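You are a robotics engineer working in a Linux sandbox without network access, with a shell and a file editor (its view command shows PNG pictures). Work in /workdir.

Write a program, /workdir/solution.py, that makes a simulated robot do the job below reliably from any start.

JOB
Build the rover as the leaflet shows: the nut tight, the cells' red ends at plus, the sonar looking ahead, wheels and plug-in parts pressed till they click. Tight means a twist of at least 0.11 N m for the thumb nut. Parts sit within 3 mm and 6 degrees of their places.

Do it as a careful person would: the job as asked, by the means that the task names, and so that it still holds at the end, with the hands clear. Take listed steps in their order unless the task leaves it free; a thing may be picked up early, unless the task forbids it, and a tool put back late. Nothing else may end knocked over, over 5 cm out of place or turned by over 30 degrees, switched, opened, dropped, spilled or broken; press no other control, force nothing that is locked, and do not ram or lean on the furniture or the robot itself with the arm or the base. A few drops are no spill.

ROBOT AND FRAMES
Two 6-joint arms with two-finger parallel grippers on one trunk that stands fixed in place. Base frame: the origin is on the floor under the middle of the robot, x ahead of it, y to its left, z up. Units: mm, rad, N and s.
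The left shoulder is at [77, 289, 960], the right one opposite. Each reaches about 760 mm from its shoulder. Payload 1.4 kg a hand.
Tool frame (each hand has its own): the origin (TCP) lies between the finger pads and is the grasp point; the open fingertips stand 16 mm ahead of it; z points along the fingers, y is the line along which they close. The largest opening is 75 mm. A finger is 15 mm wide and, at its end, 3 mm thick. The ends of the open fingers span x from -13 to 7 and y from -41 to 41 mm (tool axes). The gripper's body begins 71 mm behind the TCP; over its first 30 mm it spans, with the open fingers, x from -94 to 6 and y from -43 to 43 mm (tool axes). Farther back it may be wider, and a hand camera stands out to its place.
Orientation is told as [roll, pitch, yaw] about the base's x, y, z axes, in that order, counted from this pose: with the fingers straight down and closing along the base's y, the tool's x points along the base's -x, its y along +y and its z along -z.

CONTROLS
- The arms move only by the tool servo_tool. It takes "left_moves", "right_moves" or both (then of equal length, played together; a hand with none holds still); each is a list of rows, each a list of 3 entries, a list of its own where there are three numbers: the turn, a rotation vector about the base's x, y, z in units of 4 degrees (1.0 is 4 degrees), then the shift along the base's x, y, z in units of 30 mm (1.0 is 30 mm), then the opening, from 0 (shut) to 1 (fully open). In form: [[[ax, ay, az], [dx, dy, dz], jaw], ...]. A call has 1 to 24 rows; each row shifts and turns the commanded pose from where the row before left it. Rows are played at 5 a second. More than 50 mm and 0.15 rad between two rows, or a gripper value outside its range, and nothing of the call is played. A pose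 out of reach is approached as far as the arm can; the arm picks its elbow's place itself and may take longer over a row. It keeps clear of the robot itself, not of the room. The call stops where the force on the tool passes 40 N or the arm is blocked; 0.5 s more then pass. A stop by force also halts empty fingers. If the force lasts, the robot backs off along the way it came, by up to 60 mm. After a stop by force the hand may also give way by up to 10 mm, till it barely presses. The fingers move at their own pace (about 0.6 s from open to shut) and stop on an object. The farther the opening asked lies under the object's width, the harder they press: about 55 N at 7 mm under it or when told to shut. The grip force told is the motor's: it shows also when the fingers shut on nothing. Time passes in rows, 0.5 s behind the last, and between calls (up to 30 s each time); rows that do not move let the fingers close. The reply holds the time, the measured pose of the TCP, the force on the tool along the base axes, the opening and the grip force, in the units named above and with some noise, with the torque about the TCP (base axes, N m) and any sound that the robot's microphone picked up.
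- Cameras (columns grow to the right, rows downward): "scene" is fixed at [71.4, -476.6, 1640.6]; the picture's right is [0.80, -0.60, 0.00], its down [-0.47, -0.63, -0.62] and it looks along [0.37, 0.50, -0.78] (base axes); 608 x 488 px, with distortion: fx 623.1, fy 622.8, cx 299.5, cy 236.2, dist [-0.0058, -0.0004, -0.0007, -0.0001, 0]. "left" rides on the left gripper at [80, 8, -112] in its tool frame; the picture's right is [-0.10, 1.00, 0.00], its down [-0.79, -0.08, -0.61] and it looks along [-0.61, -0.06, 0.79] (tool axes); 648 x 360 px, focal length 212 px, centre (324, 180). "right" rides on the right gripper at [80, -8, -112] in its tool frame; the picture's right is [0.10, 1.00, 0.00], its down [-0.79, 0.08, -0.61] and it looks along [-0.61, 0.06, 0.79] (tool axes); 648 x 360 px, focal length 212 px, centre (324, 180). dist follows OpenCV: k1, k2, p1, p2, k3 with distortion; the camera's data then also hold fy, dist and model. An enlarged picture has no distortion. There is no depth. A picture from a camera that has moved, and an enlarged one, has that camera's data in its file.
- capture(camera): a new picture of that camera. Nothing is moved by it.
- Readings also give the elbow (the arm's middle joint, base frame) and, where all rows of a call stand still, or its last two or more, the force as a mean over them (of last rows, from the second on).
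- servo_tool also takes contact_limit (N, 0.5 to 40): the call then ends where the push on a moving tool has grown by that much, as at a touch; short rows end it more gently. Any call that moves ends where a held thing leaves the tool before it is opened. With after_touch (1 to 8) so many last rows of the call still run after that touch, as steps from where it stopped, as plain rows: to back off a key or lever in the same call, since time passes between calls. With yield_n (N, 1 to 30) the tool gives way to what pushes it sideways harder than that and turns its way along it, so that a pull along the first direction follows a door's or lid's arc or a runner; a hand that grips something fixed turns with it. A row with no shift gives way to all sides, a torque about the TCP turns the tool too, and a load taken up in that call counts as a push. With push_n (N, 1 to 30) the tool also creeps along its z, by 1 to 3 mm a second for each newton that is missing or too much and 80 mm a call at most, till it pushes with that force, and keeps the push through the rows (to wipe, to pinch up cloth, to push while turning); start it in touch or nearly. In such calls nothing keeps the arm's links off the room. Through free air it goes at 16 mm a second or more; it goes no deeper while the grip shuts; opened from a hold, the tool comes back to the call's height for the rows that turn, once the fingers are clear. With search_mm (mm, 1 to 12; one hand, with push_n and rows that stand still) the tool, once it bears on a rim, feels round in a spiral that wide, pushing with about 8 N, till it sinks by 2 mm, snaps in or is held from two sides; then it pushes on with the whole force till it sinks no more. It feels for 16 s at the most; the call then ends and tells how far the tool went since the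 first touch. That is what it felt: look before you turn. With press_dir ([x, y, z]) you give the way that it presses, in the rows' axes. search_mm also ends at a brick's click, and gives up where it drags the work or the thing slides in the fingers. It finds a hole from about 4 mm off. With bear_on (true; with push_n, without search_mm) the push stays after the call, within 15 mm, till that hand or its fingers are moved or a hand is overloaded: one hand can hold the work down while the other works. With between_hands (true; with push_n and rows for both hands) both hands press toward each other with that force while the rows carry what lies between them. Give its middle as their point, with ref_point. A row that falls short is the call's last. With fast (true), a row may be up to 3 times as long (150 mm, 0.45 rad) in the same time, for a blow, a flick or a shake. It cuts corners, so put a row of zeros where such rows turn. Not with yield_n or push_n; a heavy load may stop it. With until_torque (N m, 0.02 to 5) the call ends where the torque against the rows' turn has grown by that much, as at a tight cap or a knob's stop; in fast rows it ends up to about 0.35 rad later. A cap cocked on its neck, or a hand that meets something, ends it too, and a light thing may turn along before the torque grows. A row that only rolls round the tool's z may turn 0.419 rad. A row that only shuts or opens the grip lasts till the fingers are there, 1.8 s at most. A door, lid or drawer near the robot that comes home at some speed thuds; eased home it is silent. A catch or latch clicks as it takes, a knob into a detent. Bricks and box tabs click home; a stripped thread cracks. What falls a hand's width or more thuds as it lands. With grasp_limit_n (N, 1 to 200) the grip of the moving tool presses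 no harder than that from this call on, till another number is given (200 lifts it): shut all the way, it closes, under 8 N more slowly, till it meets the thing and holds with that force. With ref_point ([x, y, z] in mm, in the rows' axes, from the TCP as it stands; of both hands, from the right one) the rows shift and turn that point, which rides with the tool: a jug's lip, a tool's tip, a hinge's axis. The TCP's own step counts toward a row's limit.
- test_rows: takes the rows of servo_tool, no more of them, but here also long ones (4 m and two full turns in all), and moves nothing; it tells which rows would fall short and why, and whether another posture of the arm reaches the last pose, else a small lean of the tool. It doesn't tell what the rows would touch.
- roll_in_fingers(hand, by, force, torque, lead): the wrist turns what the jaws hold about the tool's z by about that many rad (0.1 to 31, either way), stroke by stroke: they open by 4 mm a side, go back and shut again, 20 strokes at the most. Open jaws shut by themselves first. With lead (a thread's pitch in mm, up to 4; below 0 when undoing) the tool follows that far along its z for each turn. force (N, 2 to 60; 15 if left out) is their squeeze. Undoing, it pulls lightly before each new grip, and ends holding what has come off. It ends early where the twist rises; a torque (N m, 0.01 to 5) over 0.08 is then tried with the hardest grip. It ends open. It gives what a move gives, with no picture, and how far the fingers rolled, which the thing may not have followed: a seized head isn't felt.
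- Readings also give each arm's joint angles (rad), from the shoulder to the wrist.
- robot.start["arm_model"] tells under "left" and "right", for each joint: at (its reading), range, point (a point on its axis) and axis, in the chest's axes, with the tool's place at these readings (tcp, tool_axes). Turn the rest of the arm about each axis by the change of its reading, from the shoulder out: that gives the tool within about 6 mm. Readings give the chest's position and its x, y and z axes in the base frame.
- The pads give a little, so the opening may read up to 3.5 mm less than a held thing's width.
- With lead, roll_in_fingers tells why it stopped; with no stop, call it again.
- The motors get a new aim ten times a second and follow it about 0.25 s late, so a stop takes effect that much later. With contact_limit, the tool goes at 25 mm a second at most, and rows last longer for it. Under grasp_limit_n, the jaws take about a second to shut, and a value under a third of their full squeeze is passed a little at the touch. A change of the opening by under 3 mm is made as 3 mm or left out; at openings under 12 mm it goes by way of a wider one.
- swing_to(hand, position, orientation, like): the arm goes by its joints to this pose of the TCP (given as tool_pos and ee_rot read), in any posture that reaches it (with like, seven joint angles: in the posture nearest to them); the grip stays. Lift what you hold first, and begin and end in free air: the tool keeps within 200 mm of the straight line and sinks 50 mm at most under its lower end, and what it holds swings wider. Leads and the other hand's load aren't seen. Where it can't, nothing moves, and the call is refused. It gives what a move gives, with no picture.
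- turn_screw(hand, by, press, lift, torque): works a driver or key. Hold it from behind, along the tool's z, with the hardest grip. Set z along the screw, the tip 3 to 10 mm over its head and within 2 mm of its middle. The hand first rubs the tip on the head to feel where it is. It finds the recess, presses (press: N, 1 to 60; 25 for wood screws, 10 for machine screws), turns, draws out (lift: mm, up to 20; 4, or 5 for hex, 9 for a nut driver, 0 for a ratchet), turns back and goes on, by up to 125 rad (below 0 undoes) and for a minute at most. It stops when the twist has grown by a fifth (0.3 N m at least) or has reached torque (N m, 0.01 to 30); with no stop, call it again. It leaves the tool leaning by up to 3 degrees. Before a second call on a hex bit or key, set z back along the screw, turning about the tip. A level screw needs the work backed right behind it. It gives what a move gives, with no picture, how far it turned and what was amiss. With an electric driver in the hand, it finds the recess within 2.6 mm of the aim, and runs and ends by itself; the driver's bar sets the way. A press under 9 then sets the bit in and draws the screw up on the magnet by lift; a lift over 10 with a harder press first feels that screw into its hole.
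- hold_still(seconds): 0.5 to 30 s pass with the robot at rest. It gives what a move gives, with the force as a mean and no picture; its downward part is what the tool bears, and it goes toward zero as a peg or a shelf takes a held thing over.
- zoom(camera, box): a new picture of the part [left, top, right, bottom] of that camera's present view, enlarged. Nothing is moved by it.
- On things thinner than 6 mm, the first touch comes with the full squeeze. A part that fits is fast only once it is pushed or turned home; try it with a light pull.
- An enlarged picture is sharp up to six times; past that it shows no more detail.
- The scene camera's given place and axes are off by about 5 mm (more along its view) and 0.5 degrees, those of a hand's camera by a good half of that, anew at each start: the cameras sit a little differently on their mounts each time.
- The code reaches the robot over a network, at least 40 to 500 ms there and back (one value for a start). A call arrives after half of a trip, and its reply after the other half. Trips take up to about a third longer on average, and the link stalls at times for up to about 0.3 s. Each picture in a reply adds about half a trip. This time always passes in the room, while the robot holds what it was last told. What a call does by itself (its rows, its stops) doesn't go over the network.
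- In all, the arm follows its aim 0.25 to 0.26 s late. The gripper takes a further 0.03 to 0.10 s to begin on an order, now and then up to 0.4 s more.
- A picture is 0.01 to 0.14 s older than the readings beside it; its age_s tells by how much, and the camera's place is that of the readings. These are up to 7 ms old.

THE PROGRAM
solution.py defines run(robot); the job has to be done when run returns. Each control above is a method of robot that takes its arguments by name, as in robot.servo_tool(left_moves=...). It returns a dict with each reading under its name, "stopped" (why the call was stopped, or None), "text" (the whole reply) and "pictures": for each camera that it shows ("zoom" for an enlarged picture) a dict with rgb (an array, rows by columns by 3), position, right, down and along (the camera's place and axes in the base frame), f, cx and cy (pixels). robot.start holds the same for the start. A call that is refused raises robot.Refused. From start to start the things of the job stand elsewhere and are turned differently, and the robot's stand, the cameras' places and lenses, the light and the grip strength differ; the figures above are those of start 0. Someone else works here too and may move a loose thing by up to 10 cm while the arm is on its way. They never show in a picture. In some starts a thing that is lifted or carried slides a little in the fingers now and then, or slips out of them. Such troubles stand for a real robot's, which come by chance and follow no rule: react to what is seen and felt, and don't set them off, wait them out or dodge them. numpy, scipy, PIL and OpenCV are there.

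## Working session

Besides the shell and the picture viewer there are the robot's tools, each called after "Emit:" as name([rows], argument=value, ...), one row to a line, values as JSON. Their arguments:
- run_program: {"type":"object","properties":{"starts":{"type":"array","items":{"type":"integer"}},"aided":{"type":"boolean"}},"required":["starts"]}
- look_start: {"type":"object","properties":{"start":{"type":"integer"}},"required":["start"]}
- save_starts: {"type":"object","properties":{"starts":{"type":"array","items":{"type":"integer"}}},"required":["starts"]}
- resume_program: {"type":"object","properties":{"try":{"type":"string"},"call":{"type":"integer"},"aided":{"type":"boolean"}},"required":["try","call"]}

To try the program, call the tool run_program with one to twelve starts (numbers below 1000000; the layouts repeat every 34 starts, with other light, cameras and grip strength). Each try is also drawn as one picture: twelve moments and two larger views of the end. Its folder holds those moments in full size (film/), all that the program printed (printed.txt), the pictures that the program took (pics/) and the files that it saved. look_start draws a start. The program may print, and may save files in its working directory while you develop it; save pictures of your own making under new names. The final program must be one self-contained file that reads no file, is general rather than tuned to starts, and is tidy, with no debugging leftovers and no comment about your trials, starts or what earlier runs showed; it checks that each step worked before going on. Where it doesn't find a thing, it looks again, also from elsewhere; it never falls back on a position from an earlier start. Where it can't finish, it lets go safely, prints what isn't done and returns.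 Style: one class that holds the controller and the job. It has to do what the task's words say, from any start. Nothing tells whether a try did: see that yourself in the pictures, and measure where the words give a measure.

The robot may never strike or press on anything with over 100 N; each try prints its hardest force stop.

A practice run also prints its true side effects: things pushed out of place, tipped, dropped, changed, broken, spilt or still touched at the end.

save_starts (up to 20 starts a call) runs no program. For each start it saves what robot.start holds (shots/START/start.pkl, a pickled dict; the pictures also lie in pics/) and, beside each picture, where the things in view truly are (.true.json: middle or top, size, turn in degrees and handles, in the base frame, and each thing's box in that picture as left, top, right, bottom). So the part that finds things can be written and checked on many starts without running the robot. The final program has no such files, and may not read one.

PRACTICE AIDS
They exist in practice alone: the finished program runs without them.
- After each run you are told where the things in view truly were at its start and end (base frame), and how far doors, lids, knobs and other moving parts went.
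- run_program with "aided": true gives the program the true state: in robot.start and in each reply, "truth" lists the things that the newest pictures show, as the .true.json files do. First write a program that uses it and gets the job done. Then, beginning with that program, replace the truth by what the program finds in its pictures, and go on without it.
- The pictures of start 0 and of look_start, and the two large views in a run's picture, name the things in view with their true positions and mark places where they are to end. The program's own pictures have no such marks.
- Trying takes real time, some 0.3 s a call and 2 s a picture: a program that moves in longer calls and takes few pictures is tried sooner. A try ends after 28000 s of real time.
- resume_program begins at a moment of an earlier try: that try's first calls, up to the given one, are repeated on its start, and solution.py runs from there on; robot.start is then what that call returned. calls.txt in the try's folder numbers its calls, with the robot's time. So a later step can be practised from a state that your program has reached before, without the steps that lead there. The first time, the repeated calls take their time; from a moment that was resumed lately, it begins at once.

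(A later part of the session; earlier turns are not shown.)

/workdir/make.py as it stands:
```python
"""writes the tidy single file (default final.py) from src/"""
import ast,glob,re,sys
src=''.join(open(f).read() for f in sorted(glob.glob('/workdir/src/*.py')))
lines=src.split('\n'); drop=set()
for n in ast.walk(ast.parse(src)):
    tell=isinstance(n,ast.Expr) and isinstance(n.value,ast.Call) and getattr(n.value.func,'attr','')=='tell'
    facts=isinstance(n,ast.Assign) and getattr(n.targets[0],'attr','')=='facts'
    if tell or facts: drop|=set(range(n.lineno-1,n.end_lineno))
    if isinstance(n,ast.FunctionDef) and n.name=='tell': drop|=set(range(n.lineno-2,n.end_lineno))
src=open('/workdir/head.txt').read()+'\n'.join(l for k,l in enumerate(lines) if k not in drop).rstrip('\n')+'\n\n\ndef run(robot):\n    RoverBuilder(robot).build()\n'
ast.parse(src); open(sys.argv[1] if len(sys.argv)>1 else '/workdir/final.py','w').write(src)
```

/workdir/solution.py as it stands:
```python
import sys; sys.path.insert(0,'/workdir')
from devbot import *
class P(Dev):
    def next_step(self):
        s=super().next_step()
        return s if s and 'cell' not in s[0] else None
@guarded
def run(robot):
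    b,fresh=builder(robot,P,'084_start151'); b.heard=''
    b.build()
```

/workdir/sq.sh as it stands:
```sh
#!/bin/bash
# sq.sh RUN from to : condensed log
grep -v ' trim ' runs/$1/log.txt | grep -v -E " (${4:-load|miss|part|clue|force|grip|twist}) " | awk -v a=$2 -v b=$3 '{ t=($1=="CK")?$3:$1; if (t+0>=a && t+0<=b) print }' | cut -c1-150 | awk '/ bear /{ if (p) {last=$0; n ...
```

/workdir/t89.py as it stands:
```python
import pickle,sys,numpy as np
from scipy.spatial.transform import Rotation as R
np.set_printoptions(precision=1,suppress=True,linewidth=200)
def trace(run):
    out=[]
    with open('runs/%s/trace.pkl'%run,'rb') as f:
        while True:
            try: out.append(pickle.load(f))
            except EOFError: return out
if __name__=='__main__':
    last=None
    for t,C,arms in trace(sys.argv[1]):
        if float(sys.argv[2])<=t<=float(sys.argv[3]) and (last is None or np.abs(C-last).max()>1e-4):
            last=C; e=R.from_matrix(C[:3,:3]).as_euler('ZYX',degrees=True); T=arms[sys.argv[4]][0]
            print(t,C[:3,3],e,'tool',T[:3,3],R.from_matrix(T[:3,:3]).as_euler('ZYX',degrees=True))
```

```bash
cd /workdir; ./sq.sh 085_start151 1100 1300 'load|part|clue|twist' | cut -c1-110; python3 t89.py 085_start151 1106 1180 right
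```

```text
1103.5 grip 43.0 42.3 [1.2 0.  0.3 0.  0.  0. ]
1111.7 miss [ 9.1  1.2 26.6 -0.4 -0.1 -0.3]
1114.0 miss [-3.3  0.5  4.  -0.2  0.1  0.2]
1116.3 miss [-1.   0.8  1.1  0.   0.1 -0.7]
1116.3 miss [ 4.1  8.5  4.6 -0.3 -0.2 -0.4]
1122.6 stood 0.89 [-0.1 -0.4  0.4 -0.1 -0.2  0. ]
1122.6 miss [-0.7  0.9 -0.5  0.  -0.4 -0.8]
1124.9 miss [ 0.5  0.5 -0.1  0.6 -0.4 -2.6]
1127.1 miss [ 0.7  0.7 -0.2  0.5 -0.5 -2.6]
1127.1 miss [ 7.6  7.3  0.1  0.3 -0.4 -2.4]
1129.8 miss [ 0.   0.9  0.7  0.7 -0.9 -1.5]
1133.3 miss [-7.7 -0.4  0.2  1.4  0.8 -1.5]
1135.6 miss [-8.1 -0.4  0.2  1.1  0.2 -1.6]
1135.6 force [-2.32 -3.78  0.81] [378.7   86.15]
1141.6 inspect wheel 0.94 472 [ 3.   0.   0.1 -0.2 -0.  -0.2] loose [3.1 0.  0.3] d 177
CK 666 1142 press the wheels home
1147.6 inspect wheel 0.72 210 [ 3.2  0.1  0.2  0.  -0.1 -0.4] loose [3.6 0.5 4.8] d 191
1151.7 inspect wheel 0.87 218 [-1.2 -0.1  0.  -0.1 -0.9 -0.2] loose [-1.1 -0.2  1.3] d 266
1190.2 gripped [42.1, 42.3]
1194.4 bear 14 9 [8, 9]
1198.7 bear 18 9 [8, 8]
1203.1 heard snap
1203.1 bear 22 9 [9, 8]
1207.7 heard snap
1207.7 bear 26 9 [8, 8]
1230.8 inspect wheel 0.93 176 [ 0.1 -0.3  0.3  0.1 -0.6 -0.3] loose [ 0.4 -0.7  2.7] d 166
1234.8 inspect wheel 0.94 229 [ 0.2 -0.2 -0.1  0.1 -0.   0.1] loose [ 0.1 -0.2 -0.4] d 216
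1106.0 [378.9  84.7 742.4] [-89.6  -0.1   0.1] tool [317.9 -55.5 814.1] [-150.7   -0.5  179.8]
1114.0 [378.3  85.7 742.5] [-89.7  -0.1   0. ] tool [454.1  10.  782.5] [ -89.9   -0.2 -164.8]
1116.3 [379.3  84.  742.7] [-90.   -0.1   0.3] tool [454.3   9.4 779.9] [ -90.5   -0.4 -164.7]
1116.3 [378.7  84.7 742.4] [-89.7  -0.4   0.3] tool [454.3   9.4 779.9] [ -90.5   -0.4 -164.7]
1119.0 [379.1  84.6 742.9] [-90.1  -0.1   0.6] tool [453.4   8.3 774.4] [ -90.5   -0.8 -165. ]
1122.6 [379.3  84.  743. ] [-89.8  -0.2   0.1] tool [454.    7.7 774.5] [ -90.6   -0.7 -165.1]
1124.9 [379.2  84.1 742.9] [-89.8  -0.3   0.1] tool [453.7   7.4 775. ] [ -92.3   -0.5 -164.8]
1127.1 [379.   84.8 743.4] [-89.6  -0.2  -0.2] tool [453.9   7.2 775.1] [ -92.3   -0.5 -164.7]
1127.1 [379.1  84.8 743.6] [-89.7  -0.1  -0.1] tool [453.9   7.2 775.1] [ -92.3   -0.6 -164.7]
1129.8 [379.2  84.9 743.4] [-89.8  -0.2   0.1] tool [446.4  16.2 774.9] [ -91.    -0.8 -164.5]
1133.3 [378.1  86.  743.1] [-89.5  -0.   -0. ] tool [447.7  24.8 775.1] [ -90.5    0.7 -163.8]
1135.6 [379.7  86.5 743.4] [-89.   -0.2  -0. ] tool [447.3  25.4 774.9] [ -90.8    0.2 -163.9]
1138.1 [378.7  86.1 742.7] [-89.1  -0.1   0. ] tool [447.4  24.5 774.5] [ -90.9    0.1 -164. ]
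1143.1 [379.5  86.3 742.6] [-89.1   0.1   0.2] tool [447.3  25.5 817.7] [ -90.8   -0.1 -164.1]
1149.1 [378.1  86.1 742.2] [-88.8  -0.2   0.1] tool [398.8  29.3 835.5] [-32.4 -13.  179.7]
1154.2 [379.2  85.3 742.3] [-89.1   0.5   0.2] tool [374.5 173.8 907.9] [ -20.8  -12.1 -162.5]
1171.0 [378.1  86.6 741.2] [-88.9   0.2   0.3] tool [ 265.4 -475.4  962.6] [136.9  14.6 179.5]
```

```bash
cd /workdir; python3 make.py && python3 chk.py final.py && cp final.py solution.py && cp final.py final_086.py; diff final_082.py final.py; wc final.py; awk 'length>120' final.py | wc -l; grep -n -i -E "tell\(|facts|pickle|open\(|imwrite|start [0-9]|run 0|trial|debug" final.py; sed -n 1,30p final.py; tail -12 final.py
```

```text
never used __init__
67a68,72
> def azimuth(pose):
>     """By how many degrees a pose is turned about the vertical."""
>     return np.degrees(np.arctan2(pose[1, 0], pose[0, 0]))
> 
> 
1311a1317,1319
>         """Find the chassis near where it was. Past a held wheel, too little of it shows to keep track of a tilt."""
>         if pic.arm.load and pic.arm.load.kind is WHEEL:
>             self.chassis = frame(np.r_[self.chassis[:2, 3], self.table()], turn(Z, azimuth(self.chassis)))
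1837c1845
<         self.expect_chassis(moved[:2, 3], np.degrees(np.arctan2(moved[1, 0], moved[0, 0])))
---
>         self.expect_chassis(moved[:2, 3], azimuth(moved))
1913a1922
>         """Grip a part and lift it. A cell may have slid in its cradle, so later tries go beside the cradle's pegs."""
1914a1924
>         aside = (0, -11, 11)[self.tries % 3] * X * (kind is CELL and hold.width < 30)
1918c1928
<             return shifted(part.pose @ hold.pose, mm * Z)
---
>             return shifted(part.pose @ shifted(hold.pose, aside), mm * Z)
2038,2040c2048,2050
<         guess = pic.tool @ wheel.held
<         guess[2, 3] = self.chassis[2, 3] + level
<         seen = self.match(pic, WHEEL.shape, guess, self.scenery(pic, wheel), (2, 2, 0.2), 2, seek=6)
---
>         guess = inverse(self.chassis) @ pic.tool @ wheel.held
>         guess[2, 3] = level
>         seen = self.match(pic, WHEEL.shape, self.chassis @ guess, self.scenery(pic, wheel), (2, 2, 0.2), 2, seek=6)
2050c2060
<         start, headway = shifted(mouth, 0.7 * inward + 0.1 * Z - 10 * across @ axes), across @ axes @ inward
---
>         start, headway = shifted(mouth, 0.7 * inward + 0.3 * Z - 10 * across @ axes), across @ axes @ inward
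2071c2081
<                 if miss @ inward > WHEEL.bite and np.linalg.norm(np.cross(miss, inward)) < 2.5:
---
>                 if miss @ inward > WHEEL.bite and np.linalg.norm(np.cross(miss, inward)) < 4:
2074a2085,2086
>                 if miss @ inward > 1.4 and self.sight_load(arm, mouth)[:3] @ inward > 1.4:
>                     return  # It draws the chassis after it, so it is on.
  2605  17273 142074 final.py
0
130:                    facts = np.r_[unit(b - a), faces[i, :3], faces[j, :3], PAINT[paint]]
131:                    edge_rows.append(np.c_[points, np.tile(facts, (n, 1))])
"""Builds the rover kit in its leaflet's order, with two soft arms and the cameras on their hands.

The chassis and the parts are found by laying models of them on the edges in the pictures. Each sight of the chassis
also tells how the arms' readings err. A part is taken, turned over on the table if need be, lined up with its seat by
sight and pressed till it clicks. A step that does not work is a Setback: the hands get clear, look again and try anew.
Lengths are in mm, forces in N, and angles in rad unless they are named degrees.
"""

import collections
import contextlib
import dataclasses
import functools
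import itertools
from types import SimpleNamespace

import cv2
import numpy as np
from scipy.linalg import block_diag
from scipy.spatial import ConvexHull
from scipy.spatial.transform import Rotation

# ---------------------------------------------------------------- rigid motions

X, Y, Z = np.eye(3)


def unit(v):
    return v / (np.linalg.norm(v, axis=-1, keepdims=True) + 1e-12)


        print(f"Not done: {step[0]}, and what follows that in the leaflet." if step else "The rover is built.")

    def retire(self):
        """Let go of what is held, and draw both arms back."""
        for arm in self.arms:
            for action in (self.set_aside,) * bool(arm.load) + (lambda arm: self.route(arm, arm.home, 2),):
                with contextlib.suppress(Setback, self.robot.Refused, ValueError):
                    action(arm)


def run(robot):
    RoverBuilder(robot).build()
```

Emit:
run_program(starts=[171,172,173,174,175,176,177,178,179,180,181,182])

```text
start 171: the program ran to its end; ended at 2284 s after 1325 calls; force stops 0; side effects: none; picture: runs/086_start171/film.png
truly, at the start (base frame, mm): rover chassis middle [449.0, 46.0, 766.0], turned -91.0 degrees; gear motor middle [341.0, 212.0, 750.0], turned -61.0 degrees; gear motor middle [392.0, -56.0, 750.0], turned -79.0 degrees; motor clamp middle [414.0, 174.0, 746.0], turned -146.0 degrees; rover wheel middle [492.0, 364.0, 768.0], turned -157.0 degrees; round cell middle [468.0, 311.0, 755.0], turned -67.0 degrees; line sensor middle [282.0, -159.0, 747.0], turned -102.0 degrees; rover wheel middle [523.0, 291.0, 768.0], turned -157.0 degrees; round cell middle [432.0, 296.0, 755.0], turned -67.0 degrees; line sensor middle [499.0, 169.0, 747.0], turned 34.0 degrees;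 thumb nut middle [544.0, 171.0, 747.0], turned -36.0 degrees; rover controller middle [457.0, -244.0, 748.0], turned -98.0 degrees; radio module middle [287.0, -93.0, 748.0], turned -170.0 degrees; sonar module middle [449.0, -66.0, 750.0], turned 36.0 degrees; tail lamp middle [336.0, -213.0, 748.0], turned 176.0 degrees; wheel rest middle [474.0, 314.0, 747.0], turned -67.0 degrees
truly, at the end (base frame, mm): rover chassis middle [380.0, 92.0, 766.0], turned -85.0 degrees; gear motor middle [447.0, 133.0, 762.0], turned 4.0 degrees; gear motor middle [452.0, 62.0, 762.0], turned -86.0 degrees; motor clamp middle [449.0, 98.0, 774.0], turned 95.0 degrees; rover wheel middle [445.0, 157.0, 762.0], turned 4.0 degrees; round cell middle [400.0, 94.0, 761.0], turned -86.0 degrees; line sensor middle [277.0, 47.0, 765.0], turned -85.0 degrees; rover wheel middle [454.0, 38.0, 762.0], turned -176.0 degrees; round cell middle [358.0, 90.0, 761.0], turned -85.0 degrees; line sensor middle [271.0, 120.0, 765.0], turned 5.0 degrees; thumb nut middle [450.0, 98.0, 788.0], turned 30.0 degrees; rover controller middle [314.0, 107.0, 760.0], turned -85.0 degrees; radio module middle [318.0, 56.0, 760.0], turned 95.0 degrees; sonar module middle [270.0, 83.0, 766.0], turned -85.0 degrees; tail lamp middle [491.0, 101.0, 770.0], turned 36.0 degrees; small propeller middle [305.0, 645.0, 746.0], turned -86.0 degrees
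Setback (mount the gear motor): stopped in row 8 (left hand): the held thing left the tool; the commanded pose is now the measured one.
Setback (mount the gear motor): the gear motor slipped out of the fingers.
Setback (find the gear motor): a gear motor is nowhere to be seen.
The rover is built.

start 172: the program ran to its end; ended at 2033 s after 1240 calls; force stops 0; side effects: none; picture: runs/086_start172/film.png
truly, at the start (base frame, mm): rover chassis middle [505.0, 75.0, 766.0], turned -92.0 degrees; gear motor middle [341.0, 243.0, 750.0], turned -95.0 degrees; gear motor middle [391.0, -98.0, 750.0], turned -116.0 degrees; motor clamp middle [486.0, 464.0, 746.0], turned -35.0 degrees; rover wheel middle [538.0, 331.0, 768.0], turned 174.0 degrees; round cell middle [493.0, 295.0, 755.0], turned -96.0 degrees; line sensor middle [330.0, -93.0, 747.0], turned -11.0 degrees; rover wheel middle [530.0, 251.0, 768.0], turned 174.0 degrees; round cell middle [453.0, 299.0, 755.0], turned -96.0 degrees; line sensor middle [308.0, -171.0, 747.0], turned -102.0 degrees; thumb nut middle [543.0, 181.0, 747.0], turned -108.0 degrees; rover controller middle [671.0, -197.0, 748.0], turned 175.0 degrees; radio module middle [491.0, -316.0, 748.0], turned 84.0 degrees; sonar module middle [371.0, -194.0, 750.0], turned 63.0 degrees; tail lamp middle [470.0, -104.0, 748.0], turned 56.0 degrees; small propeller middle [355.0, 695.0, 746.0], turned -86.0 degrees
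truly, at the end (base frame, mm): rover chassis middle [414.0, 129.0, 766.0], turned -89.0 degrees; gear motor middle [485.0, 95.0, 762.0], turned 112.0 degrees; gear motor middle [483.0, 166.0, 762.0], turned 90.0 degrees; motor clamp middle [484.0, 130.0, 774.0], turned -89.0 degrees; rover wheel middle [485.0, 71.0, 762.0], turned -179.0 degrees; round cell middle [434.0, 129.0, 761.0], turned -89.0 degrees; line sensor middle [307.0, 164.0, 765.0], turned 1.0 degrees; rover wheel middle [482.0, 190.0, 762.0], turned 1.0 degrees; round cell middle [392.0, 128.0, 762.0], turned -89.0 degrees; line sensor middle [309.0, 90.0, 765.0], turned -179.0 degrees; thumb nut middle [484.0, 130.0, 788.0], turned 157.0 degrees; rover controller middle [348.0, 147.0, 760.0], turned -89.0 degrees; radio module middle [349.0, 96.0, 760.0], turned 91.0 degrees; sonar module middle [304.0, 126.0, 766.0], turned -89.0 degrees; tail lamp middle [525.0, 131.0, 770.0], turned 131.0 degrees; small propeller middle [355.0, 695.0, 746.0], turned -86.0 degrees
Setback (mount the sonar): the sonar is not where it was.
The rover is built.

start 173: the program ran to its end; ended at 2223 s after 1323 calls; force stops 1, the hardest at 52 N; side effects: none; picture: runs/086_start173/film.png
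truly, at the start (base frame, mm): rover chassis middle [501.0, 201.0, 766.0], turned 81.0 degrees; gear motor middle [440.0, 325.0, 750.0], turned -73.0 degrees; gear motor middle [477.0, 73.0, 750.0], turned -106.0 degrees; motor clamp middle [448.0, 526.0, 746.0], turned -62.0 degrees; rover wheel middle [642.0, 471.0, 768.0], turned 165.0 degrees; round cell middle [591.0, 444.0, 755.0], turned -105.0 degrees; line sensor middle [459.0, -21.0, 747.0], turned -42.0 degrees; rover wheel middle [621.0, 394.0, 768.0], turned 165.0 degrees; round cell middle [553.0, 455.0, 755.0], turned -105.0 degrees; line sensor middle [536.0, -177.0, 747.0], turned 109.0 degrees; thumb nut middle [636.0, 318.0, 747.0], turned -42.0 degrees; rover controller middle [511.0, 315.0, 748.0], turned -2.0 degrees; radio module middle [455.0, -145.0, 748.0], turned 60.0 degrees; sonar module middle [410.0, 38.0, 750.0], turned 8.0 degrees; tail lamp middle [606.0, -53.0, 748.0], turned 47.0 degrees; small propeller middle [405.0, 795.0, 746.0], turned -86.0 degrees
truly, at the end (base frame, mm): rover chassis middle [448.0, 231.0, 766.0], turned 164.0 degrees; gear motor middle [463.0, 155.0, 762.0], turned 166.0 degrees; gear motor middle [395.0, 174.0, 762.0], turned 65.0 degrees; motor clamp middle [429.0, 165.0, 774.0], turned 164.0 degrees; rover wheel middle [486.0, 148.0, 762.0], turned -106.0 degrees; round cell middle [454.0, 253.0, 761.0], turned 164.0 degrees; line sensor middle [442.0, 344.0, 765.0], turned -16.0 degrees; rover wheel middle [372.0, 181.0, 762.0], turned 74.0 degrees; round cell middle [443.0, 212.0, 761.0], turned 164.0 degrees; line sensor middle [513.0, 323.0, 765.0], turned 74.0 degrees; thumb nut middle [429.0, 164.0, 788.0], turned 16.0 degrees; rover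 controller middle [485.0, 289.0, 760.0], turned -16.0 degrees; radio module middle [436.0, 303.0, 760.0], turned 164.0 degrees; sonar module middle [478.0, 337.0, 766.0], turned 164.0 degrees; tail lamp middle [418.0, 125.0, 770.0], turned 18.0 degrees; small propeller middle [405.0, 795.0, 746.0], turned -86.0 degrees
Setback (mount the radio): stopped in row 18 (left hand): the held thing left the tool; the commanded pose is now the measured one.
Setback (mount the radio): the radio slipped out of the fingers.
Setback (press the radio home): stopped in row 10 (left hand): the force on the tool passed its limit at 52 N (the readings are from after the stop); the commanded pose is now the measured one.
The rover is built.

start 174: the program ran to its end; ended at 2655 s after 1326 calls; force stops 0; side effects: none; picture: runs/086_start174/film.png
truly, at the start (base frame, mm): rover chassis middle [442.0, 56.0, 766.0], turned -80.0 degrees; gear motor middle [395.0, 216.0, 750.0], turned -97.0 degrees; gear motor middle [485.0, -158.0, 750.0], turned -108.0 degrees; motor clamp middle [553.0, 409.0, 746.0], turned 150.0 degrees; rover wheel middle [538.0, 265.0, 768.0], turned 178.0 degrees; round cell middle [494.0, 226.0, 755.0], turned -92.0 degrees; line sensor middle [351.0, -314.0, 747.0], turned 153.0 degrees; rover wheel middle [535.0, 185.0, 768.0], turned 178.0 degrees; round cell middle [454.0, 228.0, 755.0], turned -92.0 degrees; line sensor middle [359.0, -207.0, 747.0], turned -180.0 degrees; rover controller middle [334.0, 195.0, 748.0], turned 126.0 degrees; radio module middle [386.0, -71.0, 748.0], turned 101.0 degrees; sonar module middle [401.0, -263.0, 750.0], turned -1.0 degrees; tail lamp middle [663.0, -161.0, 748.0], turned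 172.0 degrees; small propeller middle [355.0, 645.0, 746.0], turned -86.0 degrees; small propeller middle [407.0, 645.0, 746.0], turned -89.0 degrees
truly, at the end (base frame, mm): rover chassis middle [412.0, -146.0, 766.0], turned -93.0 degrees; gear motor middle [483.0, -113.0, 762.0], turned -92.0 degrees; gear motor middle [480.0, -184.0, 762.0], turned -171.0 degrees; motor clamp middle [481.0, -149.0, 774.0], turned -92.0 degrees; rover wheel middle [484.0, -89.0, 762.0], turned -2.0 degrees; round cell middle [431.0, -147.0, 761.0], turned -93.0 degrees; line sensor middle [304.0, -178.0, 765.0], turned 87.0 degrees; rover wheel middle [479.0, -209.0, 762.0], turned 178.0 degrees; round cell middle [389.0, -145.0, 761.0], turned -92.0 degrees; line sensor middle [307.0, -104.0, 765.0], turned 176.0 degrees; thumb nut middle [481.0, -149.0, 788.0], turned -163.0 degrees; rover controller middle [347.0, -123.0, 760.0], turned -93.0 degrees; radio module middle [345.0, -174.0, 760.0], turned 88.0 degrees; sonar module middle [301.0, -141.0, 766.0], turned -92.0 degrees; tail lamp middle [522.0, -151.0, 770.0], turned 6.0 degrees; small propeller middle [355.0, 645.0, 746.0], turned -86.0 degrees
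The rover is built.

start 175: the program ran to its end; ended at 2172 s after 1251 calls; force stops 0; side effects: none; picture: runs/086_start175/film.png
truly, at the start (base frame, mm): rover chassis middle [435.0, -28.0, 766.0], turned 178.0 degrees; gear motor middle [294.0, -1.0, 750.0], turned -118.0 degrees; gear motor middle [291.0, -248.0, 750.0], turned -103.0 degrees; motor clamp middle [353.0, 247.0, 746.0], turned 41.0 degrees; rover wheel middle [538.0, 229.0, 768.0], turned -179.0 degrees; round cell middle [497.0, 188.0, 755.0], turned -89.0 degrees; line sensor middle [475.0, -246.0, 747.0], turned -111.0 degrees; rover wheel middle [539.0, 149.0, 768.0], turned -179.0 degrees; round cell middle [457.0, 188.0, 755.0], turned -89.0 degrees; line sensor middle [353.0, -148.0, 747.0], turned -103.0 degrees; thumb nut middle [563.0, 54.0, 747.0], turned -87.0 degrees; rover controller middle [552.0, -72.0, 748.0], turned -35.0 degrees; radio module middle [399.0, -259.0, 748.0], turned 70.0 degrees; sonar module middle [331.0, -438.0, 750.0], turned -1.0 degrees; tail lamp middle [354.0, -203.0, 748.0], turned -30.0 degrees; small propeller middle [305.0, 545.0, 746.0], turned -86.0 degrees
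truly, at the end (base frame, mm): rover chassis middle [370.0, -106.0, 766.0], turned -92.0 degrees; gear motor middle [438.0, -144.0, 762.0], turned -175.0 degrees; gear motor middle [441.0, -73.0, 762.0], turned 87.0 degrees; motor clamp middle [440.0, -109.0, 774.0], turned -91.0 degrees; rover wheel middle [437.0, -168.0, 762.0], turned 178.0 degrees; round cell middle [389.0, -107.0, 761.0], turned -92.0 degrees; line sensor middle [262.0, -139.0, 765.0], turned 87.0 degrees; rover wheel middle [442.0, -49.0, 762.0], turned -2.0 degrees; round cell middle [347.0, -105.0, 761.0], turned -92.0 degrees; line sensor middle [265.0, -65.0, 765.0], turned 178.0 degrees; thumb nut middle [439.0, -109.0, 788.0], turned 178.0 degrees; rover controller middle [305.0, -84.0, 760.0], turned -92.0 degrees; radio module middle [303.0, -135.0, 760.0], turned 88.0 degrees; sonar module middle [260.0, -102.0, 766.0], turned -92.0 degrees; tail lamp middle [480.0, -110.0, 770.0], turned -105.0 degrees; small propeller middle [305.0, 545.0, 746.0], turned -86.0 degrees
Setback (bring the chassis within reach): the controller has been moved.
The rover is built.

start 176: the program ran to its end; ended at 2009 s after 1150 calls; force stops 0; side effects: none; picture: runs/086_start176/film.png
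truly, at the start (base frame, mm): rover chassis middle [406.0, -12.0, 766.0], turned -91.0 degrees; gear motor middle [364.0, 123.0, 750.0], turned -127.0 degrees; gear motor middle [381.0, -221.0, 750.0], turned -95.0 degrees; motor clamp middle [301.0, 221.0, 746.0], turned 35.0 degrees; rover wheel middle [536.0, 290.0, 768.0], turned 153.0 degrees; round cell middle [481.0, 273.0, 755.0], turned -117.0 degrees; line sensor middle [522.0, -99.0, 747.0], turned 61.0 degrees; rover wheel middle [500.0, 218.0, 768.0], turned 153.0 degrees; round cell middle [445.0, 291.0, 755.0], turned -117.0 degrees; line sensor middle [508.0, -160.0, 747.0], turned 122.0 degrees; thumb nut middle [502.0, 82.0, 747.0], turned 40.0 degrees; rover controller middle [409.0, -114.0, 748.0], turned 1.0 degrees; radio module middle [486.0, -214.0, 748.0], turned -9.0 degrees; sonar module middle [300.0, -208.0, 750.0], turned 106.0 degrees; tail lamp middle [478.0, -361.0, 748.0], turned -99.0 degrees; wheel rest middle [487.0, 270.0, 747.0], turned -117.0 degrees
truly, at the end (base frame, mm): rover chassis middle [361.0, 92.0, 766.0], turned -90.0 degrees; gear motor middle [430.0, 128.0, 762.0], turned -90.0 degrees; gear motor middle [431.0, 57.0, 762.0], turned -90.0 degrees; motor clamp middle [430.0, 92.0, 774.0], turned -90.0 degrees; rover wheel middle [431.0, 32.0, 762.0], turned 2.0 degrees; round cell middle [380.0, 92.0, 761.0], turned -89.0 degrees; line sensor middle [254.0, 128.0, 765.0], turned -90.0 degrees; rover wheel middle [430.0, 152.0, 762.0], turned 1.0 degrees; round cell middle [338.0, 91.0, 761.0], turned -90.0 degrees; line sensor middle [254.0, 54.0, 765.0], turned -90.0 degrees; thumb nut middle [430.0, 92.0, 788.0], turned -21.0 degrees; rover controller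 middle [295.0, 111.0, 760.0], turned 91.0 degrees; radio module middle [295.0, 60.0, 760.0], turned 91.0 degrees; sonar module middle [250.0, 91.0, 766.0], turned -90.0 degrees; tail lamp middle [471.0, 93.0, 770.0], turned -44.0 degrees; small propeller middle [305.0, 595.0, 746.0], turned -86.0 degrees
The rover is built.

start 177: the program ran to its end; ended at 2367 s after 1353 calls; force stops 0; side effects: none; picture: runs/086_start177/film.png
truly, at the start (base frame, mm): rover chassis middle [432.0, 97.0, 766.0], turned -86.0 degrees; gear motor middle [299.0, 240.0, 750.0], turned -120.0 degrees; gear motor middle [459.0, -29.0, 750.0], turned -92.0 degrees; motor clamp middle [368.0, 229.0, 746.0], turned -10.0 degrees; rover wheel middle [542.0, 341.0, 768.0], turned 179.0 degrees; round cell middle [499.0, 302.0, 755.0], turned -91.0 degrees; line sensor middle [436.0, -213.0, 747.0], turned 127.0 degrees; rover wheel middle [541.0, 261.0, 768.0], turned 179.0 degrees; round cell middle [459.0, 302.0, 755.0], turned -91.0 degrees; line sensor middle [533.0, -4.0, 747.0], turned 38.0 degrees; thumb nut middle [538.0, 197.0, 747.0], turned -68.0 degrees; rover controller middle [466.0, -132.0, 748.0], turned -52.0 degrees; radio module middle [341.0, -313.0, 748.0], turned -159.0 degrees; sonar module middle [370.0, -33.0, 750.0], turned -142.0 degrees; tail lamp middle [401.0, -137.0, 748.0], turned 146.0 degrees; wheel rest middle [506.0, 302.0, 747.0], turned -91.0 degrees
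truly, at the end (base frame, mm): rover chassis middle [391.0, 102.0, 766.0], turned 103.0 degrees; gear motor middle [316.0, 121.0, 762.0], turned -100.0 degrees; gear motor middle [331.0, 52.0, 762.0], turned -76.0 degrees; motor clamp middle [324.0, 87.0, 774.0], turned 102.0 degrees; rover wheel middle [310.0, 145.0, 762.0], turned 13.0 degrees; round cell middle [372.0, 97.0, 761.0], turned 102.0 degrees; line sensor middle [487.0, 161.0, 765.0], turned 12.0 degrees; rover wheel middle [337.0, 28.0, 762.0], turned -167.0 degrees; round cell middle [413.0, 106.0, 761.0], turned 103.0 degrees; line sensor middle [503.0, 89.0, 765.0], turned 13.0 degrees; thumb nut middle [324.0, 86.0, 788.0], turned 144.0 degrees; rover controller middle [460.0, 96.0, 760.0], turned -77.0 degrees; radio module middle [449.0, 146.0, 760.0], turned 102.0 degrees; sonar module middle [499.0, 126.0, 766.0], turned 102.0 degrees; tail lamp middle [284.0, 77.0, 770.0], turned 173.0 degrees; wheel rest middle [506.0, 302.0, 747.0], turned -91.0 degrees
Setback (mount the controller): the controller is not where it was.
Setback (press the wheels home): a wheel is not pressed home.
Setback (press the wheels home): a wheel is not pressed home.
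The rover is built.

start 178: the program ran to its end; ended at 2170 s after 1191 calls; force stops 0; side effects: none; picture: runs/086_start178/film.png
truly, at the start (base frame, mm): rover chassis middle [422.0, -41.0, 766.0], turned -86.0 degrees; gear motor middle [348.0, 131.0, 750.0], turned -86.0 degrees; gear motor middle [371.0, -251.0, 750.0], turned -55.0 degrees; motor clamp middle [424.0, 329.0, 746.0], turned 10.0 degrees; rover wheel middle [519.0, 235.0, 768.0], turned 177.0 degrees; round cell middle [475.0, 197.0, 755.0], turned -93.0 degrees; line sensor middle [463.0, -317.0, 747.0], turned 138.0 degrees; rover wheel middle [515.0, 155.0, 768.0], turned 177.0 degrees; round cell middle [435.0, 199.0, 755.0], turned -93.0 degrees; line sensor middle [501.0, -132.0, 747.0], turned 6.0 degrees; thumb nut middle [478.0, 71.0, 747.0], turned 74.0 degrees; rover controller middle [599.0, -439.0, 748.0], turned 97.0 degrees; radio module middle [458.0, -380.0, 748.0], turned -8.0 degrees; sonar module middle [340.0, -432.0, 750.0], turned 88.0 degrees; tail lamp middle [330.0, -168.0, 748.0], turned 74.0 degrees; small propeller middle [305.0, 545.0, 746.0], turned -86.0 degrees
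truly, at the end (base frame, mm): rover chassis middle [382.0, -75.0, 766.0], turned -92.0 degrees; gear motor middle [452.0, -41.0, 762.0], turned -91.0 degrees; gear motor middle [450.0, -112.0, 762.0], turned -113.0 degrees; motor clamp middle [451.0, -77.0, 774.0], turned -92.0 degrees; rover wheel middle [450.0, -136.0, 762.0], turned 178.0 degrees; round cell middle [402.0, -75.0, 761.0], turned -91.0 degrees; line sensor middle [275.0, -109.0, 765.0], turned -92.0 degrees; rover wheel middle [453.0, -17.0, 762.0], turned -2.0 degrees; round cell middle [360.0, -74.0, 762.0], turned -91.0 degrees; line sensor middle [277.0, -35.0, 765.0], turned -2.0 degrees; thumb nut middle [452.0, -77.0, 788.0], turned 41.0 degrees; rover controller middle [317.0, -53.0, 760.0], turned -92.0 degrees; radio module middle [316.0, -104.0, 760.0], turned 89.0 degrees; sonar module middle [272.0, -72.0, 766.0], turned -92.0 degrees; tail lamp middle [493.0, -78.0, 770.0], turned -47.0 degrees; small propeller middle [305.0, 545.0, 746.0], turned -86.0 degrees
Setback (mount the controller): the controller is not where it was.
The rover is built.

start 179: the program ran to its end; ended at 2617 s after 1559 calls; force stops 0; side effects: none; picture: runs/086_start179/film.png
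truly, at the start (base frame, mm): rover chassis middle [388.0, -113.0, 766.0], turned -90.0 degrees; gear motor middle [378.0, -10.0, 750.0], turned -119.0 degrees; gear motor middle [396.0, -234.0, 750.0], turned -111.0 degrees; motor clamp middle [277.0, 3.0, 746.0], turned -155.0 degrees; rover wheel middle [429.0, 190.0, 768.0], turned -152.0 degrees; round cell middle [411.0, 135.0, 755.0], turned -62.0 degrees; line sensor middle [463.0, -272.0, 747.0], turned 39.0 degrees; rover wheel middle [467.0, 120.0, 768.0], turned -152.0 degrees; round cell middle [376.0, 116.0, 755.0], turned -62.0 degrees; line sensor middle [256.0, -265.0, 747.0], turned -130.0 degrees; thumb nut middle [472.0, -12.0, 747.0], turned -114.0 degrees; rover controller middle [401.0, -415.0, 748.0], turned 51.0 degrees; radio module middle [284.0, -218.0, 748.0], turned 119.0 degrees; sonar module middle [467.0, -225.0, 750.0], turned 177.0 degrees; tail lamp middle [304.0, -261.0, 748.0], turned -171.0 degrees; small propeller middle [307.0, 495.0, 746.0], turned -89.0 degrees
truly, at the end (base frame, mm): rover chassis middle [377.0, -115.0, 766.0], turned -91.0 degrees; gear motor middle [447.0, -81.0, 762.0], turned -91.0 degrees; gear motor middle [445.0, -152.0, 762.0], turned -163.0 degrees; motor clamp middle [446.0, -117.0, 774.0], turned -91.0 degrees; rover wheel middle [445.0, -176.0, 762.0], turned 179.0 degrees; round cell middle [396.0, -116.0, 761.0], turned -91.0 degrees; line sensor middle [271.0, -75.0, 765.0], turned -2.0 degrees; rover wheel middle [447.0, -57.0, 762.0], turned 0.0 degrees; round cell middle [354.0, -115.0, 761.0], turned -91.0 degrees; line sensor middle [269.0, -149.0, 765.0], turned -1.0 degrees; thumb nut middle [446.0, -117.0, 788.0], turned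 128.0 degrees; rover controller middle [312.0, -94.0, 760.0], turned 88.0 degrees; radio module middle [311.0, -144.0, 760.0], turned -92.0 degrees; sonar module middle [266.0, -112.0, 766.0], turned -91.0 degrees; tail lamp middle [487.0, -118.0, 770.0], turned 96.0 degrees; small propeller middle [255.0, 495.0, 746.0], turned -86.0 degrees
Setback (mount the gear motor): the gear motor does not go in.
Setback (mount the thumb nut): the thumb nut does not go in.
Setback (mount the cell): the cell is not where it was.
Setback (mount the controller): the controller is not where it was.
Setback (mount the tail lamp): the tail lamp has been moved.
The rover is built.

start 180: the program ran to its end; ended at 1942 s after 1088 calls; force stops 1, the hardest at 40 N; side effects: none; picture: runs/086_start180/film.png
truly, at the start (base frame, mm): rover chassis middle [391.0, 89.0, 766.0], turned -80.0 degrees; gear motor middle [305.0, 210.0, 750.0], turned -115.0 degrees; gear motor middle [362.0, -80.0, 750.0], turned -77.0 degrees; motor clamp middle [673.0, 376.0, 746.0], turned -26.0 degrees; rover wheel middle [498.0, 399.0, 768.0], turned -167.0 degrees; round cell middle [467.0, 350.0, 755.0], turned -77.0 degrees; line sensor middle [516.0, 197.0, 747.0], turned -16.0 degrees; rover wheel middle [516.0, 321.0, 768.0], turned -167.0 degrees; round cell middle [428.0, 341.0, 755.0], turned -77.0 degrees; line sensor middle [328.0, -146.0, 747.0], turned 161.0 degrees; thumb nut middle [442.0, 187.0, 747.0], turned -169.0 degrees; rover controller middle [521.0, -44.0, 748.0], turned 77.0 degrees; radio module middle [469.0, -269.0, 748.0], turned -18.0 degrees; sonar module middle [452.0, -136.0, 750.0], turned -8.0 degrees; tail lamp middle [582.0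, -163.0, 748.0], turned -117.0 degrees; wheel rest middle [473.0, 352.0, 747.0], turned -77.0 degrees
truly, at the end (base frame, mm): rover chassis middle [387.0, 103.0, 766.0], turned -79.0 degrees; gear motor middle [462.0, 82.0, 762.0], turned -43.0 degrees; gear motor middle [449.0, 151.0, 762.0], turned 102.0 degrees; rover wheel middle [444.0, 175.0, 762.0], turned 11.0 degrees; round cell middle [406.0, 107.0, 761.0], turned -79.0 degrees; line sensor middle [276.0, 119.0, 765.0], turned 11.0 degrees; rover wheel middle [467.0, 58.0, 762.0], turned -169.0 degrees; round cell middle [365.0, 99.0, 761.0], turned -79.0 degrees; line sensor middle [290.0, 46.0, 765.0], turned 11.0 degrees; thumb nut middle [456.0, 117.0, 788.0], turned 88.0 degrees; rover controller middle [319.0, 110.0, 760.0], turned 101.0 degrees; radio module middle [329.0, 60.0, 760.0], turned -79.0 degrees; sonar module middle [279.0, 82.0, 766.0], turned -79.0 degrees; tail lamp middle [496.0, 125.0, 770.0], turned 128.0 degrees; wheel rest middle [473.0, 352.0, 747.0], turned -77.0 degrees; small propeller middle [409.0, 695.0, 746.0], turned -95.0 degrees
Setback (mount the wheel): stopped in row 14 (left hand): the force on the tool passed its limit at 40 N (the readings are from after the stop); the commanded pose is now the measured one.
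The rover is built.

start 181: the program ran to its end; ended at 2131 s after 1257 calls; force stops 0; side effects: none; picture: runs/086_start181/film.png
truly, at the start (base frame, mm): rover chassis middle [400.0, 99.0, 766.0], turned -79.0 degrees; gear motor middle [337.0, 282.0, 750.0], turned -80.0 degrees; gear motor middle [291.0, -18.0, 750.0], turned -59.0 degrees; motor clamp middle [682.0, 367.0, 746.0], turned -120.0 degrees; rover wheel middle [490.0, 419.0, 768.0], turned 175.0 degrees; round cell middle [445.0, 383.0, 755.0], turned -95.0 degrees; line sensor middle [462.0, 206.0, 747.0], turned -54.0 degrees; rover wheel middle [483.0, 339.0, 768.0], turned 175.0 degrees; round cell middle [405.0, 386.0, 755.0], turned -95.0 degrees; line sensor middle [464.0, -111.0, 747.0], turned -90.0 degrees; thumb nut middle [549.0, 228.0, 747.0], turned 139.0 degrees; rover controller middle [472.0, -264.0, 748.0], turned 39.0 degrees; radio module middle [515.0, -141.0, 748.0], turned -27.0 degrees; sonar module middle [525.0, -84.0, 750.0], turned -62.0 degrees; tail lamp middle [612.0, -154.0, 748.0], turned 108.0 degrees; wheel rest middle [452.0, 382.0, 747.0], turned -95.0 degrees
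truly, at the end (base frame, mm): rover chassis middle [368.0, 202.0, 766.0], turned -92.0 degrees; gear motor middle [438.0, 235.0, 762.0], turned -29.0 degrees; gear motor middle [436.0, 164.0, 762.0], turned -94.0 degrees; motor clamp middle [437.0, 199.0, 774.0], turned 88.0 degrees; rover wheel middle [435.0, 140.0, 762.0], turned -2.0 degrees; round cell middle [387.0, 201.0, 761.0], turned -92.0 degrees; line sensor middle [263.0, 242.0, 765.0], turned -91.0 degrees; rover wheel middle [439.0, 259.0, 762.0], turned -2.0 degrees; round cell middle [345.0, 202.0, 762.0], turned -92.0 degrees; line sensor middle [260.0, 168.0, 765.0], turned 178.0 degrees; thumb nut middle [437.0, 200.0, 788.0], turned 176.0 degrees; rover controller middle [303.0, 223.0, 760.0], turned 88.0 degrees; radio module middle [302.0, 172.0, 760.0], turned 88.0 degrees; sonar module middle [258.0, 205.0, 766.0], turned -92.0 degrees; tail lamp middle [478.0, 198.0, 770.0], turned -101.0 degrees; wheel rest middle [452.0, 382.0, 747.0], turned -95.0 degrees
Setback (mount the gear motor): stopped in row 7 (left hand): the held thing left the tool; the commanded pose is now the measured one.
Setback (mount the gear motor): the gear motor slipped out of the fingers.
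Setback (mount the cell): stopped in row 6 (left hand): the held thing left the tool; the commanded pose is now the measured one.
Setback (mount the cell): the cell slipped out of the fingers.
Setback (press the cell home): the cell needs a harder push.
Setback (press the cell home): the cell does not go home.
The rover is built.

start 182: the program ran to its end; ended at 2564 s after 1255 calls; force stops 0; side effects: none; picture: runs/086_start182/film.png
truly, at the start (base frame, mm): rover chassis middle [488.0, 56.0, 766.0], turned -95.0 degrees; gear motor middle [320.0, 127.0, 750.0], turned -94.0 degrees; gear motor middle [484.0, -53.0, 750.0], turned -102.0 degrees; motor clamp middle [377.0, 306.0, 746.0], turned -127.0 degrees; rover wheel middle [581.0, 329.0, 768.0], turned 159.0 degrees; round cell middle [527.0, 306.0, 755.0], turned -111.0 degrees; line sensor middle [426.0, -32.0, 747.0], turned -81.0 degrees; rover wheel middle [553.0, 254.0, 768.0], turned 159.0 degrees; round cell middle [490.0, 320.0, 755.0], turned -111.0 degrees; line sensor middle [348.0, -77.0, 747.0], turned 77.0 degrees; thumb nut middle [490.0, 162.0, 747.0], turned -65.0 degrees; rover controller middle [389.0, 160.0, 748.0], turned 30.0 degrees; radio module middle [546.0, -281.0, 748.0], turned -163.0 degrees; sonar module middle [495.0, -120.0, 750.0], turned 4.0 degrees; tail lamp middle [478.0, -266.0, 748.0], turned -121.0 degrees; small propeller middle [355.0, 645.0, 746.0], turned -86.0 degrees
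truly, at the end (base frame, mm): rover chassis middle [418.0, 131.0, 766.0], turned -94.0 degrees; gear motor middle [485.0, 91.0, 762.0], turned 85.0 degrees; gear motor middle [490.0, 161.0, 762.0], turned 119.0 degrees; motor clamp middle [487.0, 127.0, 774.0], turned 86.0 degrees; rover wheel middle [483.0, 67.0, 762.0], turned 176.0 degrees; round cell middle [396.0, 133.0, 761.0], turned -94.0 degrees; line sensor middle [315.0, 176.0, 765.0], turned -4.0 degrees; rover wheel middle [492.0, 186.0, 762.0], turned -5.0 degrees; round cell middle [438.0, 130.0, 761.0], turned -94.0 degrees; line sensor middle [309.0, 102.0, 765.0], turned 176.0 degrees; thumb nut middle [488.0, 126.0, 788.0], turned -10.0 degrees; rover controller middle [355.0, 156.0, 760.0], turned -95.0 degrees; radio module middle [351.0, 105.0, 760.0], turned -95.0 degrees; sonar module middle [308.0, 140.0, 766.0], turned -95.0 degrees; tail lamp middle [529.0, 123.0, 770.0], turned -35.0 degrees; small propeller middle [355.0, 645.0, 746.0], turned -86.0 degrees
The rover is built.
```

```bash
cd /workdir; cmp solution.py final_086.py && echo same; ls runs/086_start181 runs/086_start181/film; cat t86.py
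cat > t91.py <<'EOF'
import numpy as np
E={171:(380,92,-85,dict(m=[(447,133),(452,62)],w=[(445,157),(454,38)],c=[(400,94),(358,90)],s=[(277,47),(271,120)],n=[(450,98)],k=[(314,107)],r=[(318,56)],o=[(270,83)],t=[(491,101)])),
172:(414,129,-89,dict(m=[(485,95),(483,166)],w=[(485,71),(482,190)],c=[(434,129),(392,128)],s=[(307,164),(309,90)],n=[(484,130)],k=[(348,147)],r=[(349,96)],o=[(304,126)],t=[(525,131)])),
173:(448,231,164,dict(m=[(463,155),(395,174)],w=[(486,148),(372,181)],c=[(454,253),(443,212)],s=[(442,344),(513,323)],n=[(429,164)],k=[(485,289)],r=[(436,303)],o=[(478,337)],t=[(418,125)])),
174:(412,-146,-93,dict(m=[(483,-113),(480,-184)],w=[(484,-89),(479,-209)],c=[(431,-147),(389,-145)],s=[(304,-178),(307,-104)],n=[(481,-149)],k=[(347,-123)],r=[(345,-174)],o=[(301,-141)],t=[(522,-151)])),
175:(370,-106,-92,dict(m=[(438,-144),(441,-73)],w=[(437,-168),(442,-49)],c=[(389,-107),(347,-105)],s=[(262,-139),(265,-65)],n=[(439,-109)],k=[(305,-84)],r=[(303,-135)],o=[(260,-102)],t=[(480,-110)])),
176:(361,92,-90,dict(m=[(430,128),(431,57)],w=[(431,32),(430,152)],c=[(380,92),(338,91)],s=[(254,128),(254,54)],n=[(430,92)],k=[(295,111)],r=[(295,60)],o=[(250,91)],t=[(471,93)])),
177:(391,102,103,dict(m=[(316,121),(331,52)],w=[(310,145),(337,28)],c=[(372,97),(413,106)],s=[(487,161),(503,89)],n=[(324,86)],k=[(460,96)],r=[(449,146)],o=[(499,126)],t=[(284,77)])),
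178:(382,-75,-92,dict(m=[(452,-41),(450,-112)],w=[(450,-136),(453,-17)],c=[(402,-75),(360,-74)],s=[(275,-109),(277,-35)],n=[(452,-77)],k=[(317,-53)],r=[(316,-104)],o=[(272,-72)],t=[(493,-78)])),
179:(377,-115,-91,dict(m=[(447,-81),(445,-152)],w=[(445,-176),(447,-57)],c=[(396,-116),(354,-115)],s=[(271,-75),(269,-149)],n=[(446,-117)],k=[(312,-94)],r=[(311,-144)],o=[(266,-112)],t=[(487,-118)])),
180:(387,103,-79,dict(m=[(462,82),(449,151)],w=[(444,175),(467,58)],c=[(406,107),(365,99)],s=[(276,119),(290,46)],n=[(456,117)],k=[(319,110)],r=[(329,60)],o=[(279,82)],t=[(496,125)])),
181:(368,202,-92,dict(m=[(438,235),(436,164)],w=[(435,140),(439,259)],c=[(387,201),(345,202)],s=[(263,242),(260,168)],n=[(437,200)],k=[(303,223)],r=[(302,172)],o=[(258,205)],t=[(478,198)])),
182:(418,131,-94,dict(m=[(485,91),(490,161)],w=[(483,67),(492,186)],c=[(396,133),(438,130)],s=[(315,176),(309,102)],n=[(488,126)],k=[(355,156)],r=[(351,105)],o=[(308,140)],t=[(529,123)]))}
for s,(x,y,a,P) in E.items():
    d=np.subtract(P['t'][0],P['o'][0]); d=d/np.linalg.norm(d); R=np.array([[d[1],-d[0]],d])
    print(s,' '.join('%s%s'%(k,sorted(tuple(int(round(q)) for q in R@np.subtract(p,P['n'][0])) for p in v)) for k,v in P.items() if k!='n').replace(', ',','),'wheelbase %.1f'%np.linalg.norm(np.subtract(*P['w'])))
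EOF
python3 t91.py
```

```text
same
runs/086_start181:
calls.txt
film
film.png
pics
printed.txt
solution.py

runs/086_start181/film:
00_0s.png
01_51s.png
02_103s.png
03_208s.png
04_323s.png
05_502s.png
06_698s.png
07_860s.png
08_1058s.png
09_1451s.png
10_1796s.png
11_2131s.png
"""late hand pictures that look at the tail: t86.py run x y yaw ..."""
import sys,json,glob,numpy as np,cv2
out=[]
for run,x,y,a in zip(*[iter(sys.argv[1:])]*4):
    a=np.radians(float(a)); P=np.array([float(x),float(y),770])+69.5*np.array([-np.sin(a),np.cos(a),0])
    W=[P+s*68*np.array([np.cos(a),np.sin(a),0]) for s in(-1,1)]
    fs=sorted(glob.glob('runs/%s/pics/*.json'%run),key=lambda f:int(f.split('/')[-1].split('_')[0])); got=[]
    for f in fs[::-1]:
        d=json.load(open(f)); im=cv2.imread(f[:-4]+'png'); R=np.array([d['right'],d['down'],d['along']]); ok=0
        for Q in W+[P]:
            L=R@(Q-np.array(d['position'])); u=d['cx']+d['f']*L[0]/L[2]; v=d['cy']+d['f']*L[1]/L[2]
            ok+=L[2]>0 and 0<u<im.shape[1] and 0<v<im.shape[0]
        if ok>=2:
            im=cv2.resize(im,(520,290)); cv2.putText(im,run[-3:]+' call '+f.split('/')[-1].split('_')[0],(4,18),0,.6,(0,255,255),2); got.append((ok,im))
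        if len(got)>14: break
    got=[g[1] for g in sorted(got,key=lambda g:-g[0])[:9:3]]
    out.append(np.hstack(got+[np.zeros((290,520,3),np.uint8)]*(3-len(got))))
cv2.imwrite('tmp/m.png',np.vstack(out))
171 m[(-35,0),(36,-1)] w[(-59,0),(60,-1)] c[(0,-50),(1,-92)] s[(-36,-177),(37,-177)] k[(-20,-135)] r[(31,-135)] o[(0,-181)] t[(0,41)] wheelbase 119.3
172 m[(-36,0),(35,0)] w[(-60,-1),(59,0)] c[(0,-92),(0,-50)] s[(-38,-176),(36,-176)] k[(-20,-136)] r[(31,-136)] o[(0,-180)] t[(0,41)] wheelbase 119.0
173 m[(-35,-1),(35,0)] w[(-59,0),(59,-1)] c[(0,-92),(0,-50)] s[(-38,-176),(37,-177)] k[(-20,-136)] r[(31,-136)] o[(0,-180)] t[(0,41)] wheelbase 118.7
174 m[(-36,0),(35,1)] w[(-60,0),(60,1)] c[(0,-92),(0,-50)] s[(-37,-176),(37,-176)] k[(-20,-135)] r[(31,-135)] o[(0,-180)] t[(0,41)] wheelbase 120.1
175 m[(-36,1),(35,0)] w[(-60,1),(59,0)] c[(-1,-92),(0,-50)] s[(-38,-175),(36,-176)] k[(-20,-135)] r[(31,-135)] o[(0,-179)] t[(0,41)] wheelbase 119.1
176 m[(-36,0),(35,1)] w[(-60,1),(60,0)] c[(0,-92),(0,-50)] s[(-38,-176),(36,-176)] k[(-20,-135)] r[(31,-135)] o[(-1,-180)] t[(-1,41)] wheelbase 120.0
177 m[(-35,1),(36,0)] w[(-59,0),(61,1)] c[(0,-91),(0,-49)] s[(-37,-175),(37,-176)] k[(-20,-135)] r[(31,-135)] o[(0,-180)] t[(0,41)] wheelbase 120.1
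178 m[(-36,-1),(35,-1)] w[(-60,-1),(59,0)] c[(-1,-92),(-1,-50)] s[(-37,-176),(37,-176)] k[(-20,-136)] r[(31,-135)] o[(0,-180)] t[(0,41)] wheelbase 119.0
179 m[(-36,0),(35,0)] w[(-60,-1),(59,1)] c[(0,-92),(0,-50)] s[(-37,-176),(37,-176)] k[(-19,-135)] r[(31,-134)] o[(0,-180)] t[(0,41)] wheelbase 119.0
180 m[(-35,0),(35,-1)] w[(-59,0),(60,-1)] c[(0,-93),(0,-51)] s[(-37,-176),(37,-177)] k[(-20,-136)] r[(31,-136)] o[(0,-180)] t[(0,41)] wheelbase 119.2
181 m[(-35,0),(36,0)] w[(-59,0),(60,0)] c[(1,-92),(1,-50)] s[(-36,-175),(38,-176)] k[(-19,-135)] r[(32,-134)] o[(1,-179)] t[(1,41)] wheelbase 119.1
182 m[(-35,-1),(35,0)] w[(-60,-1),(59,0)] c[(0,-92),(0,-50)] s[(-37,-176),(38,-177)] k[(-20,-135)] r[(31,-135)] o[(0,-181)] t[(0,41)] wheelbase 119.3
```

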